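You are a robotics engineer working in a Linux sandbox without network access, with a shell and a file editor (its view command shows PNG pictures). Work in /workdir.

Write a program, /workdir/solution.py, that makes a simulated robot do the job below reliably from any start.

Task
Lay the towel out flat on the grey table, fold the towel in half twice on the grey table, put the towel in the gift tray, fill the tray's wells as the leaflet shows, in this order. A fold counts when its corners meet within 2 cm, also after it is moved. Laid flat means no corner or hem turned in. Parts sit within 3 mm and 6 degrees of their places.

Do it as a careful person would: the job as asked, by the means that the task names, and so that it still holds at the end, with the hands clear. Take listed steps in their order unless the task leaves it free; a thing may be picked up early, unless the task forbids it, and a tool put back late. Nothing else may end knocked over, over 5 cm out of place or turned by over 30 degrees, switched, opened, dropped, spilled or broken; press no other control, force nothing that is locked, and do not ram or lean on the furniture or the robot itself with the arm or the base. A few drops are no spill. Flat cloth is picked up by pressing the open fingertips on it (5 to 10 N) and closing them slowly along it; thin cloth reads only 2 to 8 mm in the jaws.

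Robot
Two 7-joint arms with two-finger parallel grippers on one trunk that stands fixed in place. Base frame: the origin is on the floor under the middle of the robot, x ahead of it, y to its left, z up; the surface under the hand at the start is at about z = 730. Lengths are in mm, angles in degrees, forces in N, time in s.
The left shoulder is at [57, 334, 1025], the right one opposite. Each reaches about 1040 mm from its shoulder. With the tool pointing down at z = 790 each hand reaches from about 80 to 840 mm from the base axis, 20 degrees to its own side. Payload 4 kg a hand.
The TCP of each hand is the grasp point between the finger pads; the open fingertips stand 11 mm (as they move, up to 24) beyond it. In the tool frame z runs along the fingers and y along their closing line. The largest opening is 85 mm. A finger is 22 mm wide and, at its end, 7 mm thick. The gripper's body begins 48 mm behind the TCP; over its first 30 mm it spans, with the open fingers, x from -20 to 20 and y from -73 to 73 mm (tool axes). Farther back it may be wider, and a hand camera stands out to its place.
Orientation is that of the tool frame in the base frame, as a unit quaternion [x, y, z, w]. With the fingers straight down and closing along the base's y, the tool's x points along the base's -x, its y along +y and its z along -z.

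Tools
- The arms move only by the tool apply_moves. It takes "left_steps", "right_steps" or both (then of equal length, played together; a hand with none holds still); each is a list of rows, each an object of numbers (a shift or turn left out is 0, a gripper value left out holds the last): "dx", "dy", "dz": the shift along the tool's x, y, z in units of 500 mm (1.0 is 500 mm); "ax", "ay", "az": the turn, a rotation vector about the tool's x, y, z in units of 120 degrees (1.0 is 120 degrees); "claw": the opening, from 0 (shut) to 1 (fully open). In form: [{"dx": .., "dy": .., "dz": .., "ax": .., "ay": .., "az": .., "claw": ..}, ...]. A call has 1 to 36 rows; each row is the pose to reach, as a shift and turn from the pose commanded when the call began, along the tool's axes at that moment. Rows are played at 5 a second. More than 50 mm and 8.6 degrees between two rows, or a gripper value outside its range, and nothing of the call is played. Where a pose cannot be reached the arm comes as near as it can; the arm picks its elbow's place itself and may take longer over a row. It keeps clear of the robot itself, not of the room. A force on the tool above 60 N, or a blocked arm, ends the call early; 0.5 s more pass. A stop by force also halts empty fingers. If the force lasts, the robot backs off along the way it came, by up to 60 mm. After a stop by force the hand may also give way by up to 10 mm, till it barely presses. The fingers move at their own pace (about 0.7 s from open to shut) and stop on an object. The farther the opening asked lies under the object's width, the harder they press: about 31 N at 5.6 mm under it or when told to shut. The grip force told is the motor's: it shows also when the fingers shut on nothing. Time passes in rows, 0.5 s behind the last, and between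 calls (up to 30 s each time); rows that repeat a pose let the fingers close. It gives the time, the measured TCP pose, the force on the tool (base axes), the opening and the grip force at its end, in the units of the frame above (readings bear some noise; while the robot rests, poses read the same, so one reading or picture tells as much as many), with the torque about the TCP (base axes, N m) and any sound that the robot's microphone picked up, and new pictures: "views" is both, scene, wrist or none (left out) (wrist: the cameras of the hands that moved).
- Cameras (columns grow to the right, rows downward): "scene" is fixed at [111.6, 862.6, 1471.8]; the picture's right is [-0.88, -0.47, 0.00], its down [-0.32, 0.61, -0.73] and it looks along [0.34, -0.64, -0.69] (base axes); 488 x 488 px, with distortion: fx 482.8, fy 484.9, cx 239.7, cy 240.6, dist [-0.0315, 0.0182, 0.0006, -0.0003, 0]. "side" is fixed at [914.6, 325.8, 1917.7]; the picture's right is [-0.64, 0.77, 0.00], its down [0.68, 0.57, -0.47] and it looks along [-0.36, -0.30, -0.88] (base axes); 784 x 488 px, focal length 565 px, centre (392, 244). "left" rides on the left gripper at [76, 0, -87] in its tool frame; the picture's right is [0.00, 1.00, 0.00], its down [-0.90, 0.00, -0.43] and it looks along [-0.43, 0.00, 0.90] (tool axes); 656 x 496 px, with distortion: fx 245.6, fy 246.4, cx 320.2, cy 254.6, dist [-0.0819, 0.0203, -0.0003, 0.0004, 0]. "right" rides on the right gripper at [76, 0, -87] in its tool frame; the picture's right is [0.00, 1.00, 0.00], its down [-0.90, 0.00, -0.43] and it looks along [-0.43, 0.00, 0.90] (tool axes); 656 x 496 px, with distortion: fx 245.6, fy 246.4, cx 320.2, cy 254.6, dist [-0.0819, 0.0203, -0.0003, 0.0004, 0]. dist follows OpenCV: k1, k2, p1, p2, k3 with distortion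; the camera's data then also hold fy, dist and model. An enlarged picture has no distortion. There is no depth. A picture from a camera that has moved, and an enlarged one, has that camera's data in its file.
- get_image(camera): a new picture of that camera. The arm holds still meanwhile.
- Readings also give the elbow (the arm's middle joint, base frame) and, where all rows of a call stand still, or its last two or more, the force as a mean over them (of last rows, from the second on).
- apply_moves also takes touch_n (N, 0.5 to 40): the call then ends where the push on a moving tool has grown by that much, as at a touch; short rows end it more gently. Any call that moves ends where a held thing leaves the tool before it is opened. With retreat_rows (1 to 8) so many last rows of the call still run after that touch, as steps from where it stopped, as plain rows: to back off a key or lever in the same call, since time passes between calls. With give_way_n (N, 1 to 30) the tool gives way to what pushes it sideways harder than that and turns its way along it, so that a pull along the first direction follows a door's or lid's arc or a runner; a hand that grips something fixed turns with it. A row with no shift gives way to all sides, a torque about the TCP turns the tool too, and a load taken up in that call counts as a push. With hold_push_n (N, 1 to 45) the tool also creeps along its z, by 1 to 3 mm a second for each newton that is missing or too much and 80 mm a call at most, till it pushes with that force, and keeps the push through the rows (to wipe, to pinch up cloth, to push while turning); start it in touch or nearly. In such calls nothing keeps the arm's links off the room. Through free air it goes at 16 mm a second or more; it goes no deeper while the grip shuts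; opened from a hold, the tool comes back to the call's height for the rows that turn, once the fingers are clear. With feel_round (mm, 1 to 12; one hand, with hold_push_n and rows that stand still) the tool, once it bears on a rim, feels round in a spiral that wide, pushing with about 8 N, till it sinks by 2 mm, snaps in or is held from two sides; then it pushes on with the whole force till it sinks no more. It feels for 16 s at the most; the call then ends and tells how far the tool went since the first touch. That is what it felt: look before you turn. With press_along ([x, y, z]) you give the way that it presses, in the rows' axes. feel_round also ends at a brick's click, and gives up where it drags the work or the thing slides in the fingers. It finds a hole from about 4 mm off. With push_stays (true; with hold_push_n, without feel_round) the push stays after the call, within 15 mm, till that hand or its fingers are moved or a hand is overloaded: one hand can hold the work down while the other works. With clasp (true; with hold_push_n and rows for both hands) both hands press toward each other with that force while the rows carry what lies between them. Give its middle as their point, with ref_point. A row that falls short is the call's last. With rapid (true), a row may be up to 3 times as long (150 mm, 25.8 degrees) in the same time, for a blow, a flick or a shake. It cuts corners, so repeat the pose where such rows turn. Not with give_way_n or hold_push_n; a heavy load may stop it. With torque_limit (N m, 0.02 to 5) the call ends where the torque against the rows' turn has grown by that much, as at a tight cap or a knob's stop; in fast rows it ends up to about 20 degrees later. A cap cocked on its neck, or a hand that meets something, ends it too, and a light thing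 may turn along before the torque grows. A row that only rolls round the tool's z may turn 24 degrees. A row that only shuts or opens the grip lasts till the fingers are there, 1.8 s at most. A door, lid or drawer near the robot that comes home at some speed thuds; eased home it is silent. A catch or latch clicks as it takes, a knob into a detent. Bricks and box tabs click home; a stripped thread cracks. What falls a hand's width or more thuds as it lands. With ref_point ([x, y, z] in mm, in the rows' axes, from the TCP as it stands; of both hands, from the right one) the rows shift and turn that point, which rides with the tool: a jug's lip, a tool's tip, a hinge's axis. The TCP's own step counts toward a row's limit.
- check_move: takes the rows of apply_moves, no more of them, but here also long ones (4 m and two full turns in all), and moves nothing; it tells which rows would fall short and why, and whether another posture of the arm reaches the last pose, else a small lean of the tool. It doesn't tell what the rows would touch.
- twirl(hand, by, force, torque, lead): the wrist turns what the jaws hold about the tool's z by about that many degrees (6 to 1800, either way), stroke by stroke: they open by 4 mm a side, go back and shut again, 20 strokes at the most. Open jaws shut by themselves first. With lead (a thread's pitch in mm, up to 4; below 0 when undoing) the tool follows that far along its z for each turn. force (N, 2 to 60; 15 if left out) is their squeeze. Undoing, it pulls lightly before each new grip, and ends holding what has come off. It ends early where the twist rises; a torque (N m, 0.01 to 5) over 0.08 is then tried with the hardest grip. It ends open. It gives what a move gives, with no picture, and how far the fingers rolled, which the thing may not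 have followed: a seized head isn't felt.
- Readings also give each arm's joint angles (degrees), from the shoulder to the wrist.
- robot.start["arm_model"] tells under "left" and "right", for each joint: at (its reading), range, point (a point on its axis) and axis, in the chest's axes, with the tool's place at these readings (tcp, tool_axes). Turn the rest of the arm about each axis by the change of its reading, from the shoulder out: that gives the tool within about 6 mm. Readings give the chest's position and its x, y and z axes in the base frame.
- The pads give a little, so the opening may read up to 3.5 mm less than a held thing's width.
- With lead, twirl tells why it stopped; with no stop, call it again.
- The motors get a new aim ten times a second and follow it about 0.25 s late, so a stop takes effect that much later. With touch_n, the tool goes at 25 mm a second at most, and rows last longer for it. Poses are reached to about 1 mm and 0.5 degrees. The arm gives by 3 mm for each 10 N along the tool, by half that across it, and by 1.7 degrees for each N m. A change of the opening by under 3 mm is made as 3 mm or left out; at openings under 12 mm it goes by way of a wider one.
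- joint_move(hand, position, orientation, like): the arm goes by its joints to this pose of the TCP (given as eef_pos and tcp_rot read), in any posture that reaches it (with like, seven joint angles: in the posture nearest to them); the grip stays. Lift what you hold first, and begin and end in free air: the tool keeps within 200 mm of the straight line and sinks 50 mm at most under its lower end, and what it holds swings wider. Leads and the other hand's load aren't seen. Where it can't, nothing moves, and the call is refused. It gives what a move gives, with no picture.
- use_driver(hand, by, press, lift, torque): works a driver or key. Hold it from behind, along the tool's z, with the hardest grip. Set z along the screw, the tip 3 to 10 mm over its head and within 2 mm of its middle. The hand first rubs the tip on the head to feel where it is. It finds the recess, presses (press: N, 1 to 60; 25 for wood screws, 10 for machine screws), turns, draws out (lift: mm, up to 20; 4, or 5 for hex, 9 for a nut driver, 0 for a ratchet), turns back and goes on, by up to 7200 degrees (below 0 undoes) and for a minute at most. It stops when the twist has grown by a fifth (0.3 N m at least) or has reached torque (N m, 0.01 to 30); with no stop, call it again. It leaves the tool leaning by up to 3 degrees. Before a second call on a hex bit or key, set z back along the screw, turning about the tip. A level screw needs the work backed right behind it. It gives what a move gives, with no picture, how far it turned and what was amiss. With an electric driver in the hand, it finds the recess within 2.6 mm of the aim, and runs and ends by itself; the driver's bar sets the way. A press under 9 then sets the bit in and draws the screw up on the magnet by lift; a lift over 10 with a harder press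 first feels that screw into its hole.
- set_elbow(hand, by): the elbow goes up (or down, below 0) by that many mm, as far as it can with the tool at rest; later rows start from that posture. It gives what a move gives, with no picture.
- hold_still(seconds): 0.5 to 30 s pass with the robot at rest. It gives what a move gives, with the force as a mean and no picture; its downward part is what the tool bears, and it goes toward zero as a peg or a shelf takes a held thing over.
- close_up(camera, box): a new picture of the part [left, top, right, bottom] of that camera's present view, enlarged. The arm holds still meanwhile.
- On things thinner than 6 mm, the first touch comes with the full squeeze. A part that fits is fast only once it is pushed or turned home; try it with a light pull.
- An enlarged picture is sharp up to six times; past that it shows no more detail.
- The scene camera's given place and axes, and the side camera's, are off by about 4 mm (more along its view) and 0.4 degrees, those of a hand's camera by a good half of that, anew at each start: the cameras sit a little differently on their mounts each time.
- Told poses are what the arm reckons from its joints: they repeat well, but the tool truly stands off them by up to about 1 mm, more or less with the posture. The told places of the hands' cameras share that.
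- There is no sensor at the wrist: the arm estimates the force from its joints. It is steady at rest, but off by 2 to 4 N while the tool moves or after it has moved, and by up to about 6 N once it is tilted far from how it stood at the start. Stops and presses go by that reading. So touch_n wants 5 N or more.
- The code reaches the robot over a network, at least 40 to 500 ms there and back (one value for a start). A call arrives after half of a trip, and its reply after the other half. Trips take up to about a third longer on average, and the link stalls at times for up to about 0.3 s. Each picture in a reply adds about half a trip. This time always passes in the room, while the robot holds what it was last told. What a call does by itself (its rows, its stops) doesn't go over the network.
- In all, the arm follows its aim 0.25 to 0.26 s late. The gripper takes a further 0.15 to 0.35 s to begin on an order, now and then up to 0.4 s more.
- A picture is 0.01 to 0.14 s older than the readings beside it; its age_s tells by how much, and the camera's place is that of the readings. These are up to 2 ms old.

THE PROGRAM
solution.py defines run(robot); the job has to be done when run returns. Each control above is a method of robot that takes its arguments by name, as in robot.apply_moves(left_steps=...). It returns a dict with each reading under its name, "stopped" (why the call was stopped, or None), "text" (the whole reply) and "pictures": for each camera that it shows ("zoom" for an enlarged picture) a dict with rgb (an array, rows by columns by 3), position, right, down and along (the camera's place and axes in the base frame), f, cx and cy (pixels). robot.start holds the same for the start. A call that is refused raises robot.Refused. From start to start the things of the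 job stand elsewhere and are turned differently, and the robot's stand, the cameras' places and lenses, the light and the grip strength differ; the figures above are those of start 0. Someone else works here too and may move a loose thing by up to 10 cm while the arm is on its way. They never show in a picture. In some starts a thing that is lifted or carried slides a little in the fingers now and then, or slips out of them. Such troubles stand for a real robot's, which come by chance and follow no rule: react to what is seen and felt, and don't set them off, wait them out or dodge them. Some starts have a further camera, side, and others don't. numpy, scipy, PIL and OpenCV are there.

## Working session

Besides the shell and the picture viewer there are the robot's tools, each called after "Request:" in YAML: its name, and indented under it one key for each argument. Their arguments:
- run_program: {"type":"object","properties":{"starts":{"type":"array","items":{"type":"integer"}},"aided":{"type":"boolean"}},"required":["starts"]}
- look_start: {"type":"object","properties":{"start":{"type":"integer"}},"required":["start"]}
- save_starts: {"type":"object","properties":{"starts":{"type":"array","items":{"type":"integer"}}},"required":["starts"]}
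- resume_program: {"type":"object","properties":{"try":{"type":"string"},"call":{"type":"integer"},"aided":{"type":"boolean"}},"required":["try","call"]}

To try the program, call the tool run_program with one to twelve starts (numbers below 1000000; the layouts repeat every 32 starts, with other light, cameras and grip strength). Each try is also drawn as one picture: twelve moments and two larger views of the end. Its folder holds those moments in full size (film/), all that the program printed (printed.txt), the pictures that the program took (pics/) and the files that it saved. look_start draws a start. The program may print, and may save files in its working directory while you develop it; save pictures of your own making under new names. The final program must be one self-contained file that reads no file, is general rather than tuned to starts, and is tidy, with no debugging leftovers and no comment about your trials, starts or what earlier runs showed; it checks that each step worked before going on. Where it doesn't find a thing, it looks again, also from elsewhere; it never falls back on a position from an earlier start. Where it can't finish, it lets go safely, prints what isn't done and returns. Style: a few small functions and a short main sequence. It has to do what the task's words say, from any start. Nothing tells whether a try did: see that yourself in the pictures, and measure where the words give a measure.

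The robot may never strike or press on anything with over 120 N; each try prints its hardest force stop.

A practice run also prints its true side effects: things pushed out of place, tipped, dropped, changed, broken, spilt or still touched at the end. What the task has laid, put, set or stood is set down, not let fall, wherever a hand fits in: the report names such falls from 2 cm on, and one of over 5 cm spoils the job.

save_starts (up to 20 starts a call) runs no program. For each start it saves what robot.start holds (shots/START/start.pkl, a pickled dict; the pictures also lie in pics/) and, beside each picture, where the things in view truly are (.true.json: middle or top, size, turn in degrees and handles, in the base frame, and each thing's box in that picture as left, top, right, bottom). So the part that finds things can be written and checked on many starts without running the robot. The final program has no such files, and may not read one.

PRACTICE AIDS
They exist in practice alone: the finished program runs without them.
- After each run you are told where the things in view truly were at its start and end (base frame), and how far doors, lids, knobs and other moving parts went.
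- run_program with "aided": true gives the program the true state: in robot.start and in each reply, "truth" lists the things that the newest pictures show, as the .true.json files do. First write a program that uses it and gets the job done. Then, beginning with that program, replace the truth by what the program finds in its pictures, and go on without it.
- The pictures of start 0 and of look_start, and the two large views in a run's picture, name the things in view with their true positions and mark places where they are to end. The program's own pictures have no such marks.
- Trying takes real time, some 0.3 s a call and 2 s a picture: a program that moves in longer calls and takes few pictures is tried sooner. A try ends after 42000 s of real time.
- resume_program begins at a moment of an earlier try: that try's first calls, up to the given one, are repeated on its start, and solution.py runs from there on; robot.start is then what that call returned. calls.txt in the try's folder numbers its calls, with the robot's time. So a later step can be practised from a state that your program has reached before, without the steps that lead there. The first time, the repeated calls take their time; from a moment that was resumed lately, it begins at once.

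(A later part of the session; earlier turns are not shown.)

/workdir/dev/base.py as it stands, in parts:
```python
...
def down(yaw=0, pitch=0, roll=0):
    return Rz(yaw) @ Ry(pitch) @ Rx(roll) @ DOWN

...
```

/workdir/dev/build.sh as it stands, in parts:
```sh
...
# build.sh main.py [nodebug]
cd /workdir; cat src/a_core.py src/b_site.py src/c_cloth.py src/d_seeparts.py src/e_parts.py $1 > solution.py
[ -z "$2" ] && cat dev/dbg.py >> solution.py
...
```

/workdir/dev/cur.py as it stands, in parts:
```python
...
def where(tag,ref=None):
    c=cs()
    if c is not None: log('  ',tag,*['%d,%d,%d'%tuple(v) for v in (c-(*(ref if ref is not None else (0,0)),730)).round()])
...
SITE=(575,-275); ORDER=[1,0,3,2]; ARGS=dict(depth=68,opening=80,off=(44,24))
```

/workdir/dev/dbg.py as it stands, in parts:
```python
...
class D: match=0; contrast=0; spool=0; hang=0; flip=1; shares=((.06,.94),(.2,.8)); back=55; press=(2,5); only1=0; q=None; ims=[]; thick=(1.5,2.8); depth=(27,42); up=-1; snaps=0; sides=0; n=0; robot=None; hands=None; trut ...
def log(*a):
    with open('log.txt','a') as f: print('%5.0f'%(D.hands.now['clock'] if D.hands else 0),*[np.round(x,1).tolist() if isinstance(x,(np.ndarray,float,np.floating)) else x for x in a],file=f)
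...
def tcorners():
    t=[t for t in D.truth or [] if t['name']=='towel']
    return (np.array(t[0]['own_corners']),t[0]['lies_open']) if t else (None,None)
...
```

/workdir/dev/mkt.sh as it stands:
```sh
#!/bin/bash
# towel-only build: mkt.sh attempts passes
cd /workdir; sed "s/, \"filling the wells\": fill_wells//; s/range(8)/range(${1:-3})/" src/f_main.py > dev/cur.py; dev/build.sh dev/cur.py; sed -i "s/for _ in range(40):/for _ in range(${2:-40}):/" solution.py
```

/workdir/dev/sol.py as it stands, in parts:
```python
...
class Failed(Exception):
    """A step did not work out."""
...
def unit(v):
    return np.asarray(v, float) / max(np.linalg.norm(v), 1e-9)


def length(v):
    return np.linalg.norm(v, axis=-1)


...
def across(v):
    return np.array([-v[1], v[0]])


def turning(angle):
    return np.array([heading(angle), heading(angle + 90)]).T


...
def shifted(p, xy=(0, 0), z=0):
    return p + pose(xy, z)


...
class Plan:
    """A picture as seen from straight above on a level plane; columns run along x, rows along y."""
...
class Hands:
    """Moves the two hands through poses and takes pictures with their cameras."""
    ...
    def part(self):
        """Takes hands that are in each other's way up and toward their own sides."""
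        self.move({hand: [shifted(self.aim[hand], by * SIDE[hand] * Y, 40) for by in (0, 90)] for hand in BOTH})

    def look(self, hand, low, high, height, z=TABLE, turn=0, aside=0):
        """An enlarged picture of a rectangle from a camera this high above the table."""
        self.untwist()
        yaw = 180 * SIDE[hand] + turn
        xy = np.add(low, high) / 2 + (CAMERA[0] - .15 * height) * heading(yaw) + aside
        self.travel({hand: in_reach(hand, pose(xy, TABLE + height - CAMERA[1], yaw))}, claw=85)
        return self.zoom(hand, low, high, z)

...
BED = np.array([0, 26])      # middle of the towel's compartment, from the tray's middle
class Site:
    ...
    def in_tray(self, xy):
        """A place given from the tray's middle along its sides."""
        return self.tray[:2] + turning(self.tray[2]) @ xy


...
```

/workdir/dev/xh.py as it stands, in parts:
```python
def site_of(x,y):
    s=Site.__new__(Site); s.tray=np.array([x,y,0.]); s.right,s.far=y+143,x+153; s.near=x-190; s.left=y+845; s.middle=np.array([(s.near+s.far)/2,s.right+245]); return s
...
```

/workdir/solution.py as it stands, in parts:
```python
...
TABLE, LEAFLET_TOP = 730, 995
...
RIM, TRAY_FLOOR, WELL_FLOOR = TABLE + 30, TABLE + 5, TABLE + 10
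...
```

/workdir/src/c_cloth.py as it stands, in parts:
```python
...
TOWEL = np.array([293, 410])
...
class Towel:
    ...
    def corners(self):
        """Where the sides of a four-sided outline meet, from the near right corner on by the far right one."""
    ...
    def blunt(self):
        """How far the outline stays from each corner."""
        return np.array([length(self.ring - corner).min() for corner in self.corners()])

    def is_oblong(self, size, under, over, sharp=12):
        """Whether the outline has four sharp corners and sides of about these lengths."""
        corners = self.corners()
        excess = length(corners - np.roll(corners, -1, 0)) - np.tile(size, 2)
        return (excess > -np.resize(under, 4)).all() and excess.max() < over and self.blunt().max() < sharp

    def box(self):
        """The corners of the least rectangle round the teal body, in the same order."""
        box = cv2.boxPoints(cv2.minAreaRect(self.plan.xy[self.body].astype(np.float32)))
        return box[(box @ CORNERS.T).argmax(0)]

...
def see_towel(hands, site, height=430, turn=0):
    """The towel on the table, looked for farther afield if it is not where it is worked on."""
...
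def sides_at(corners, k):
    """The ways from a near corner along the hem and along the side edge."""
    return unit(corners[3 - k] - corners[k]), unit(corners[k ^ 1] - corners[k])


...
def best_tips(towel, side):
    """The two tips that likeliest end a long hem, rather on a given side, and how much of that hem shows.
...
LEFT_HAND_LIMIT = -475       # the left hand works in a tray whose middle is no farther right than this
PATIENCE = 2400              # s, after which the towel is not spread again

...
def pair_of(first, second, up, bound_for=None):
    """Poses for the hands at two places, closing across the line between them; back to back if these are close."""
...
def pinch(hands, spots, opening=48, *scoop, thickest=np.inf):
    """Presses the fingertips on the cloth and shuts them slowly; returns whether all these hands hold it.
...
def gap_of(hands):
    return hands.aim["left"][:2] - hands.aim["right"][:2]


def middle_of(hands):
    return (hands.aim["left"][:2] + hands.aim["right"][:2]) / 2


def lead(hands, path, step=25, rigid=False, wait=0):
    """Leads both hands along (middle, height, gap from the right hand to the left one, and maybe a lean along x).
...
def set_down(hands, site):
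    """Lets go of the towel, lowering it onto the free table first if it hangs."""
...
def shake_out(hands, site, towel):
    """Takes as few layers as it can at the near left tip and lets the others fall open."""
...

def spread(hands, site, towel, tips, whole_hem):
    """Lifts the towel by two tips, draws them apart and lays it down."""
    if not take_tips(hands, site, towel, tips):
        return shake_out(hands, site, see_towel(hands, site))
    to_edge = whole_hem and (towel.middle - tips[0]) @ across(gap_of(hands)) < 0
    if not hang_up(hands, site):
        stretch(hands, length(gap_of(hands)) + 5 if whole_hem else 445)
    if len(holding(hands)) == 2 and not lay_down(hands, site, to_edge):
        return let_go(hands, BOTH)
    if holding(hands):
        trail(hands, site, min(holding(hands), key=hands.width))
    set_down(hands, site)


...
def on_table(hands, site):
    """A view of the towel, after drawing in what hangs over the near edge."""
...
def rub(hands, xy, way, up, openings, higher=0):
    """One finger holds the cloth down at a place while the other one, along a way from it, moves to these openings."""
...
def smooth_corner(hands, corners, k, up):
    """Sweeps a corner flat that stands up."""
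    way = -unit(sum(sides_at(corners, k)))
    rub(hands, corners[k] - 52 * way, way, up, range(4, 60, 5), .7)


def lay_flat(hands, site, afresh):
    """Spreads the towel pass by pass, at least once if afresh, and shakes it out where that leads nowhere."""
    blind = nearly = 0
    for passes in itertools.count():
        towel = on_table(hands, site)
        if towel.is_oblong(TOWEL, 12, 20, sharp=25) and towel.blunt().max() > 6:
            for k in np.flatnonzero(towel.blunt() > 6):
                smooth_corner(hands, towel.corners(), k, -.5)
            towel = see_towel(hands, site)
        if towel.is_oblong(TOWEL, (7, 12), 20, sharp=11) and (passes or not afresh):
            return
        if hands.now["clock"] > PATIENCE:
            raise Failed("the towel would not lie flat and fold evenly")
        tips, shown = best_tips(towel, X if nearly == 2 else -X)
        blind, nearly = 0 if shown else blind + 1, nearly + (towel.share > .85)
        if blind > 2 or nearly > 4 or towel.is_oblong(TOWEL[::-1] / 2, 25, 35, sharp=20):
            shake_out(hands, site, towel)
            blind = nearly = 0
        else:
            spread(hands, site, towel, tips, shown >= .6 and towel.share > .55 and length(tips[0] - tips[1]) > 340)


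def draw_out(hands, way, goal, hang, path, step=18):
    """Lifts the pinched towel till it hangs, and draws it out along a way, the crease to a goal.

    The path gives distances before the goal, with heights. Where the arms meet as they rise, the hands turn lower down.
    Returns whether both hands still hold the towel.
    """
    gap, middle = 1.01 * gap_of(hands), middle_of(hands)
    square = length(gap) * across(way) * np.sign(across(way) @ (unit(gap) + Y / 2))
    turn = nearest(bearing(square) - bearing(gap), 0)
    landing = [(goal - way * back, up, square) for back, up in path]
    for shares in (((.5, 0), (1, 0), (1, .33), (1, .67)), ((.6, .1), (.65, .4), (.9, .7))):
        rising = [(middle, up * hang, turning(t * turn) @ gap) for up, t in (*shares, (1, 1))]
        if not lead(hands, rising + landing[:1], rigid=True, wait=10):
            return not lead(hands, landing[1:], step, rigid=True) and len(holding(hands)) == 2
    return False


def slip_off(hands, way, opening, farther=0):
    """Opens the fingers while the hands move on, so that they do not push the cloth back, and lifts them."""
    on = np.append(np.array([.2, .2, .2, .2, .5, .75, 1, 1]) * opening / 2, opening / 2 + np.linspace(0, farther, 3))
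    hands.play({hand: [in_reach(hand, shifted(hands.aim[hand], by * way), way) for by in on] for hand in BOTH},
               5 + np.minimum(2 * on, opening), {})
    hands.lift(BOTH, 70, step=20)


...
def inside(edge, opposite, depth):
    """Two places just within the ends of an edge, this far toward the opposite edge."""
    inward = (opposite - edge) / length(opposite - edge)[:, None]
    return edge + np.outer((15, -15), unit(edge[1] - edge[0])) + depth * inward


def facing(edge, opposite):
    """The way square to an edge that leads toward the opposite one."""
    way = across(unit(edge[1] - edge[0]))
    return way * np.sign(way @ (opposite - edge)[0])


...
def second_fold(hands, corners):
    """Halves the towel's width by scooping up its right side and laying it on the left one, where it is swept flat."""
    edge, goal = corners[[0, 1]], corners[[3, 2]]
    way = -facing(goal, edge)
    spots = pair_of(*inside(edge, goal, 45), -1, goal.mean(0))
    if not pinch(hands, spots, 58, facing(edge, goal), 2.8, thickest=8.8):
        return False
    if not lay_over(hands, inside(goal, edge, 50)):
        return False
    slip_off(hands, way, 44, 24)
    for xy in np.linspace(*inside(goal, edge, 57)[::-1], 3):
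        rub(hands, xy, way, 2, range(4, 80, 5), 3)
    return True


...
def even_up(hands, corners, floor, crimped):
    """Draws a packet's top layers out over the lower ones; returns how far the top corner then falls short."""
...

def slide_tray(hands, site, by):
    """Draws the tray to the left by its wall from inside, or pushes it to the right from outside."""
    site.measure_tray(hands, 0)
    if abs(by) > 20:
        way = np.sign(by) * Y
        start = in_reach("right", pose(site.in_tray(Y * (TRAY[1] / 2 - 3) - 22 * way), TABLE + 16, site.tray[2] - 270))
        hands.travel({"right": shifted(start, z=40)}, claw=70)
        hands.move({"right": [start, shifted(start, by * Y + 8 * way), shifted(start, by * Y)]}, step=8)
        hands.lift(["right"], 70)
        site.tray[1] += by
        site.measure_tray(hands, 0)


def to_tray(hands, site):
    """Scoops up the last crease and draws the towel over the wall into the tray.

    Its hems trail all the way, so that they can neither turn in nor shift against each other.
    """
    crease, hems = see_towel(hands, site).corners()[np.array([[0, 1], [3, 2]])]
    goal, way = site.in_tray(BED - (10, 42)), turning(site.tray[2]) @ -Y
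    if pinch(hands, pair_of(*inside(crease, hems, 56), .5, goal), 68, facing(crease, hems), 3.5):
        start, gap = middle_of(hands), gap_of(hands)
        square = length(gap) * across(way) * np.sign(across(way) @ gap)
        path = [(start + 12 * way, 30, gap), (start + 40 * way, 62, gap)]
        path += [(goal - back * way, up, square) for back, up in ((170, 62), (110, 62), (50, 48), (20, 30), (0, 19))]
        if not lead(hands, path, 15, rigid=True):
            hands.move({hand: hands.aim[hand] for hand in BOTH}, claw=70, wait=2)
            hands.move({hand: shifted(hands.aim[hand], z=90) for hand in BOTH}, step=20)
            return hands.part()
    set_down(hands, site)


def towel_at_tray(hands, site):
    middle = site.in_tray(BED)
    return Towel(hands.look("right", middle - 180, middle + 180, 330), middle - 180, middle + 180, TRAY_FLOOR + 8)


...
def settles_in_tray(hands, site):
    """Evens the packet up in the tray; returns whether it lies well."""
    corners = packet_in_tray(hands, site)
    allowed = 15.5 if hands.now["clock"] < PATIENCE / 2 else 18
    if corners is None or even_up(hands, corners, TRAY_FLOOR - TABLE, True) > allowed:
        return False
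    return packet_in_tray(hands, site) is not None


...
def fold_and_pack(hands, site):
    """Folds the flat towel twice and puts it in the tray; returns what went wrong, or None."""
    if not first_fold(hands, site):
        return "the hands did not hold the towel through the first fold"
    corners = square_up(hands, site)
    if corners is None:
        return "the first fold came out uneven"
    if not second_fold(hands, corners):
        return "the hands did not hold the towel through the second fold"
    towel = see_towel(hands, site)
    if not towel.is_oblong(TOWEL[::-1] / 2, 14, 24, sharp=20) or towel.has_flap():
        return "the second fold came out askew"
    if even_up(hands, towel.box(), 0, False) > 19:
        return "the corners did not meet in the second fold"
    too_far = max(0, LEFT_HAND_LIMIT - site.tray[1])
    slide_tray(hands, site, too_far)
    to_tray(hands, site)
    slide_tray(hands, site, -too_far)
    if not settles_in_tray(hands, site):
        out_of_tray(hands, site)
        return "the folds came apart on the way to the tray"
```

View /workdir/dev/m.jpg

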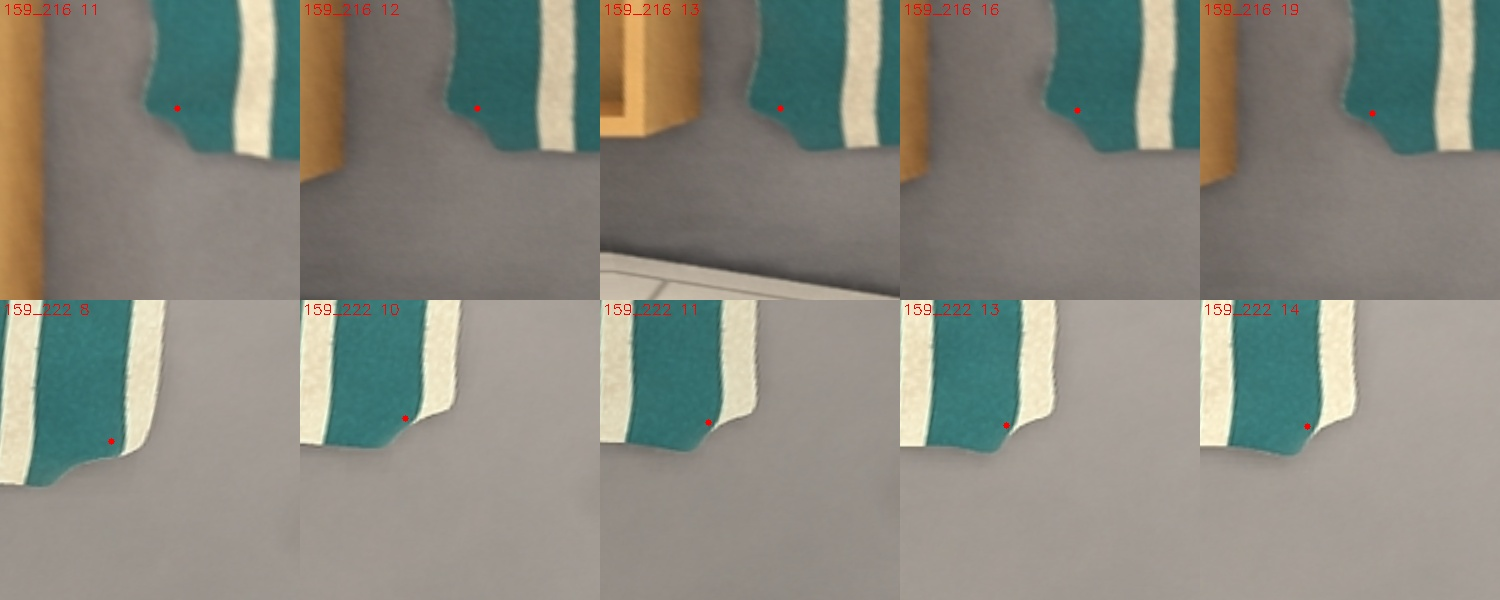

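```bash
cd /workdir; cp -r src dev/src_before_J; python3 - <<'E'
p='src/c_cloth.py'; s=open(p).read()
s=s.replace("thickest=8.8","thickest=7.4")
old=s[s.index('    goal, way = site.in_tray(BED - (10, 42))'):s.index('def towel_at_tray')]
new='''    goal, way, inward = site.in_tray(BED - (10, 30)), turning(site.tray[2]) @ -Y, facing(crease, hems)
    spots = {hand: shifted(p, 42 * inward) for hand, p in pair_of(*inside(crease, hems, 26), .5, goal).items()}
    if pinch(hands, spots, 80, inward, 3.5):
        start, gap = middle_of(hands), gap_of(hands)
        square = length(gap) * across(way) * np.sign(across(way) @ gap)
        path = [(start + 12 * way, 30, gap), (start + 40 * way, 62, gap)]
        path += [(goal - back * way, up, square) for back, up in ((170, 62), (110, 62), (50, 48), (20, 30), (0, 19))]
        if not lead(hands, path, 15, rigid=True):
            slip_off(hands, way, 44, 24)
            return hands.part()
    set_down(hands, site)


'''
s=s.replace(old,new)
open(p,'w').write(s)
E
cat > dev/q9.py <<'E'
def view(h,site,k,tag):
    t=see_towel(h,site); q=t.corners()[k]; c=tcorners()[0]; a=c[length(c[:,:2]-q).argmin()]
    log(tag,'blunt',t.blunt().round(),'true',(a[:2]-q).round(),a[2]-730)
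    hand='left' if q[1]>-100 else 'right'; cam=h.look(hand,q-55,q+55,260,aside=100*unit(q-t.middle))
    im=np.ascontiguousarray(Plan(cam,q-50,q+50,733,3).rgb[:300,:300,::-1].transpose(1,0,2)); cv2.putText(im,tag,(5,20),0,.6,(0,0,255),2); D.ims.append(im); T=D.ims+[0*im]*(-len(D.ims)%5)
    cv2.imwrite('m.jpg',np.vstack([np.hstack(T[i:i+5]) for i in range(0,len(T),5)]))
    return t.corners()
def run(robot):
    h=Hands(robot); site=site_of(h,*SITE); k=K
    q=view(h,site,k,'0'); way=-unit(sum(sides_at(q,k)))
    for tag,back,up,op,hi in SEQ:
        rub(h,q[k]-back*way,way,up,op,hi); view(h,site,k,tag)
E
dev/mkq.sh q9.py "SITE=(476,-376);K=1;SEQ=[('in',75,-1,range(55,26,-4),0),('smooth',52,-.5,range(4,60,5),.7)]"
```

```text
(no output)
```

Request:
resume_program:
  try: "159_start216"
  call: 119
  aided: true

```text
start 216: the program ran to its end; ended at 281 s after 23 calls; force stops 0; side effects: none; picture: runs/164_start216/film.png
truly, at the start (base frame, mm): towel middle [549.0, -28.0, 752.0], its own corners [[571.0, 80.0, 731.0], [506.0, -35.0, 731.0], [442.0, -136.0, 731.0], [601.0, 15.0, 731.0]], 21% lying open; grey table top [615.0, -45.0, 730.0], turned -90.0 degrees; gift tray top [475.0, -349.0, 735.0], turned -90.0 degrees; cedar block middle [427.0, 353.0, 752.0], turned -21.0 degrees; cedar block middle [449.0, 283.0, 752.0], turned -99.0 degrees; soap bar middle [493.0, 399.0, 752.0], turned 71.0 degrees; teal mending spool middle [659.0, 214.0, 753.0], turned -62.0 degrees; yellow mending spool middle [347.0, 159.0, 753.0], turned 47.0 degrees; cream mending spool middle [474.0, 211.0, 753.0], turned -58.0 degrees; gift tray leaflet middle [769.0, -184.0, 863.0], turned -99.0 degrees; gift tray middle [475.0, -375.0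, 745.0], turned -90.0 degrees
truly, at the end (base frame, mm): towel middle [465.0, 8.0, 732.0], its own corners [[612.0, 214.0, 737.0], [592.0, -180.0, 731.0], [321.0, -202.0, 731.0], [318.0, 214.0, 731.0]], 98% lying open; grey table top [615.0, -45.0, 730.0], turned -90.0 degrees; gift tray top [475.0, -349.0, 735.0], turned -90.0 degrees; cedar block middle [427.0, 353.0, 752.0], turned -21.0 degrees; cedar block middle [638.0, 387.0, 752.0], turned -87.0 degrees; soap bar middle [493.0, 399.0, 752.0], turned 71.0 degrees; teal mending spool middle [726.0, 237.0, 753.0], turned -60.0 degrees; yellow mending spool middle [352.0, 388.0, 753.0], turned 89.0 degrees; cream mending spool middle [561.0, 358.0, 753.0], turned -38.0 degrees; gift tray leaflet middle [769.0, -184.0, 863.0], turned -99.0 degrees; gift tray middle [475.0, -375.0, 745.0], turned -90.0 degrees; stretcher middle [530.0, -632.0, 747.0], turned 0.0 degrees
```

```bash
cd /workdir; cat runs/164_start216/log.txt
```

```text
  240 s01_towel #3 share 0.99 sides [294, 406, 296, 419] blunt 11 open 0.98 
  240 0 blunt [2.0, 12.0, 1.0, 8.0] true [-14.0, 9.0] 1.0
  260 s02_towel #13 share 1.00 sides [280, 398, 295, 414] blunt 7 open 0.98 
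  260 in blunt [2.0, 7.0, 1.0, 4.0] true [-13.0, 5.0] 1.0
  277 s03_towel #21 share 1.00 sides [284, 405, 295, 413] blunt 10 open 0.98 
  277 smooth blunt [1.0, 10.0, 1.0, 2.0] true [-13.0, 8.0] 1.0
  281 END real 737
```

View /workdir/runs/164_start216/m.jpg

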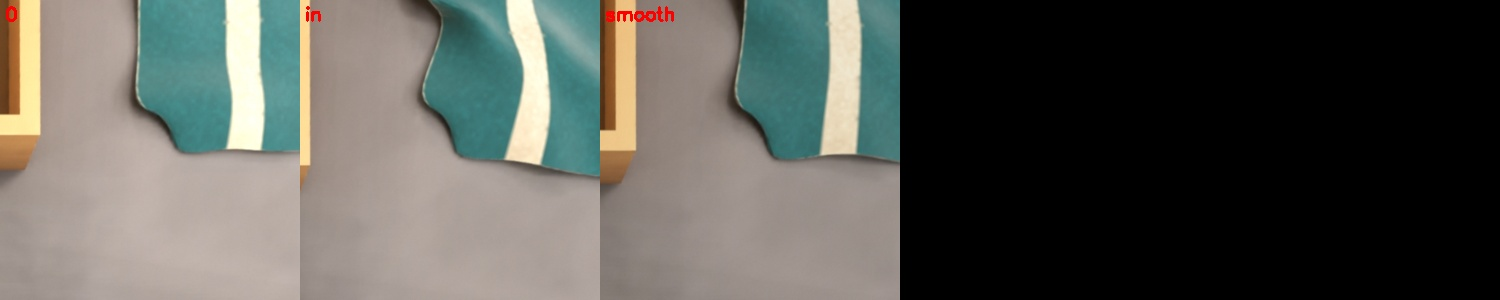

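```bash
cd /workdir; python3 - <<'E'
p='src/c_cloth.py'; s=open(p).read()
s=s.replace('''def spread(hands, site, towel, tips, whole_hem):
    """Lifts the towel by two tips, draws them apart and lays it down."""''','''def spread(hands, site, towel, tips, whole_hem, turned_over):
    """Lifts the towel by two tips, draws them apart and lays it down."""''')
s=s.replace("to_edge = whole_hem and (towel.middle - tips[0]) @ across(gap_of(hands)) < 0","to_edge = whole_hem and ((towel.middle - tips[0]) @ across(gap_of(hands)) < 0) != turned_over")
old=s[s.index('def lay_flat('):s.index('def draw_out')]
new='''def lay_flat(hands, site, afresh):
    """Spreads the towel pass by pass, at least once if afresh, and shakes it out where that leads nowhere.

    A corner that sweeping does not flatten is tucked under, so the next pass turns the towel over.
    """
    blind = nearly = 0
    for passes in itertools.count():
        towel, tucked = on_table(hands, site), False
        if towel.is_oblong(TOWEL, 12, 20, sharp=25) and towel.blunt().max() > 6:
            for k in np.flatnonzero(towel.blunt() > 6):
                smooth_corner(hands, towel.corners(), k, -.5)
            towel = see_towel(hands, site)
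            tucked = towel.blunt().max() >= 8.5
        if towel.is_oblong(TOWEL, (7, 12), 20, sharp=8.5) and (passes or not afresh):
            return
        if hands.now["clock"] > PATIENCE:
            raise Failed("the towel would not lie flat and fold evenly")
        tips, shown = best_tips(towel, X if nearly == 2 else -X)
        blind, nearly = 0 if shown else blind + 1, nearly + (towel.share > .85)
        if blind > 2 or nearly > 4 or towel.is_oblong(TOWEL[::-1] / 2, 25, 35, sharp=20):
            shake_out(hands, site, towel)
            blind = nearly = 0
        else:
            whole_hem = shown >= .6 and towel.share > .55 and length(tips[0] - tips[1]) > 340
            spread(hands, site, towel, tips, whole_hem, tucked)


'''
s=s.replace(old,new)
open(p,'w').write(s)
E
cat > dev/q10.py <<'E'
def run(robot):
    global PATIENCE
    h=Hands(robot); site=site_of(h,*SITE); PATIENCE=h.now['clock']+260
    lay_flat(h,site,False); where('flat')
E
dev/mkq.sh q10.py "SITE=(476,-376)"
```

```text
(no output)
```

Request:
resume_program:
  try: "159_start216"
  call: 119
  aided: true

```text
start 216: the program ran to its end; ended at 349 s after 44 calls; force stops 0; side effects: none; picture: runs/165_start216/film.png
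truly, at the start (base frame, mm): towel middle [549.0, -28.0, 752.0], its own corners [[571.0, 80.0, 731.0], [506.0, -35.0, 731.0], [442.0, -136.0, 731.0], [601.0, 15.0, 731.0]], 21% lying open; grey table top [615.0, -45.0, 730.0], turned -90.0 degrees; gift tray top [475.0, -349.0, 735.0], turned -90.0 degrees; cedar block middle [427.0, 353.0, 752.0], turned -21.0 degrees; cedar block middle [449.0, 283.0, 752.0], turned -99.0 degrees; soap bar middle [493.0, 399.0, 752.0], turned 71.0 degrees; teal mending spool middle [659.0, 214.0, 753.0], turned -62.0 degrees; yellow mending spool middle [347.0, 159.0, 753.0], turned 47.0 degrees; cream mending spool middle [474.0, 211.0, 753.0], turned -58.0 degrees; gift tray leaflet middle [769.0, -184.0, 863.0], turned -99.0 degrees; gift tray middle [475.0, -375.0, 745.0], turned -90.0 degrees
truly, at the end (base frame, mm): towel middle [459.0, 3.0, 731.0], its own corners [[314.0, 211.0, 731.0], [316.0, -201.0, 741.0], [608.0, -205.0, 731.0], [610.0, 207.0, 735.0]], 100% lying open; grey table top [615.0, -45.0, 730.0], turned -90.0 degrees; gift tray top [475.0, -349.0, 735.0], turned -90.0 degrees; cedar block middle [427.0, 353.0, 752.0], turned -21.0 degrees; cedar block middle [638.0, 387.0, 752.0], turned -87.0 degrees; soap bar middle [493.0, 399.0, 752.0], turned 71.0 degrees; teal mending spool middle [726.0, 237.0, 753.0], turned -60.0 degrees; yellow mending spool middle [352.0, 388.0, 753.0], turned 89.0 degrees; cream mending spool middle [561.0, 358.0, 753.0], turned -38.0 degrees; gift tray middle [475.0, -375.0, 745.0], turned -90.0 degrees; hand wheel middle [350.0, -660.0, 761.0], turned 90.0 degrees; stretcher middle [530.0, -632.0, 747.0], turned 0.0 degrees; loom beam middle [524.0, -690.0, 743.0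], turned -90.0 degrees
```

```bash
cd /workdir; cat runs/165_start216/log.txt; cat dev/mo.py
```

```text
  240 s01_towel #3 share 1.00 sides [294, 407, 297, 415] blunt 11 open 0.98 
  252   smooth 1
  255 s02_towel #9 share 1.01 sides [292, 408, 296, 414] blunt 11 open 0.98 
  255   hem 0.72 span 410
  267   pinch l(348,206) lean 0 w 2.9 F 12 r(347,-179) lean 0 w 2.3 F 13
  272   stretch w 2.9 2.3
  290   untwist right [-138, -54, -128, 79, -43, 66, 105] [-11, 4, -18, 90, 1, 85, -6]
  294 s03_towel #22 share 0.88 sides [257, 401, 259, 416] blunt 11 open 0.87 
  294   hem 0.80 span 399
  305   pinch l(368,211) lean 0 w 2.9 F 11 r(372,-164) lean 0 w 2.3 F 9
  309   stretch w 2.9 2.3
  315   to edge
  322 s04_towel #33 share 0.82 sides [240, 410, 235, 410] blunt 1 open 0.84 
  330   draw_in
  334 s05_towel #37 share 1.01 sides [297, 409, 296, 414] blunt 11 open 1.00 
  345   smooth 0
  348 s06_towel #43 share 1.01 sides [296, 408, 296, 414] blunt 2 open 1.00 
  348    flat 314,211,1 316,-201,11 608,-205,1 610,207,5
  348 END real 240
import sys,glob,pickle,cv2,numpy as np
# mo.py RUN:n,n,n ... one row per argument
rows=[]
for a in sys.argv[1:]:
    run,ns=a.split(':'); ims=[]
    for n in ns.split(','):
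        f=glob.glob('runs/%s/s%02d_*.pkl'%(run.replace('_','_start'),int(n)))[0]; im=pickle.load(open(f,'rb'))['cam']['rgb'][...,::-1]
        im=cv2.resize(im,(320,240),interpolation=cv2.INTER_AREA); cv2.putText(im,run[4:]+':'+n,(4,18),0,.6,(0,0,255),2); ims.append(im)
    rows.append(ims)
w=max(map(len,rows)); cv2.imwrite('dev/m.jpg',np.vstack([np.hstack(r+[0*r[0]]*(w-len(r))) for r in rows]))
```

```bash
cd /workdir; python3 - <<'E'
p='src/c_cloth.py'; s=open(p).read()
s=s.replace('''def slide_tray(hands, site, by):''','''def corners_meet(hands, corners, floor, crimped):
    """Whether a packet can be evened up well enough; late in the job, less margin is asked for."""
    return even_up(hands, corners, floor, crimped) <= (15.5 if hands.now["clock"] < PATIENCE / 2 else 18)


def slide_tray(hands, site, by):''')
s=s.replace('''    allowed = 15.5 if hands.now["clock"] < PATIENCE / 2 else 18
    if corners is None or even_up(hands, corners, TRAY_FLOOR - TABLE, True) > allowed:
''','''    if corners is None or not corners_meet(hands, corners, TRAY_FLOOR - TABLE, True):
''')
s=s.replace("if even_up(hands, towel.box(), 0, False) > 19:","if not corners_meet(hands, towel.box(), 0, False):")
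open(p,'w').write(s)
E
dev/mkt.sh; sed -i 's/^PATIENCE = 2400 /PATIENCE = 850 /; s/< PATIENCE \/ 2 else/< 1200 else/' solution.py; grep -n "PATIENCE\|< 1200" solution.py
```

```text
608:PATIENCE = 850              # s, after which the towel is not spread again
861:        if hands.now["clock"] > PATIENCE:
1010:    return even_up(hands, corners, floor, crimped) <= (15.5 if hands.now["clock"] < 1200 else 18)
1162:                if typical[patch].mean() > .2 and patch.sum() < 12000 and plan.shows_whole(patch):
```

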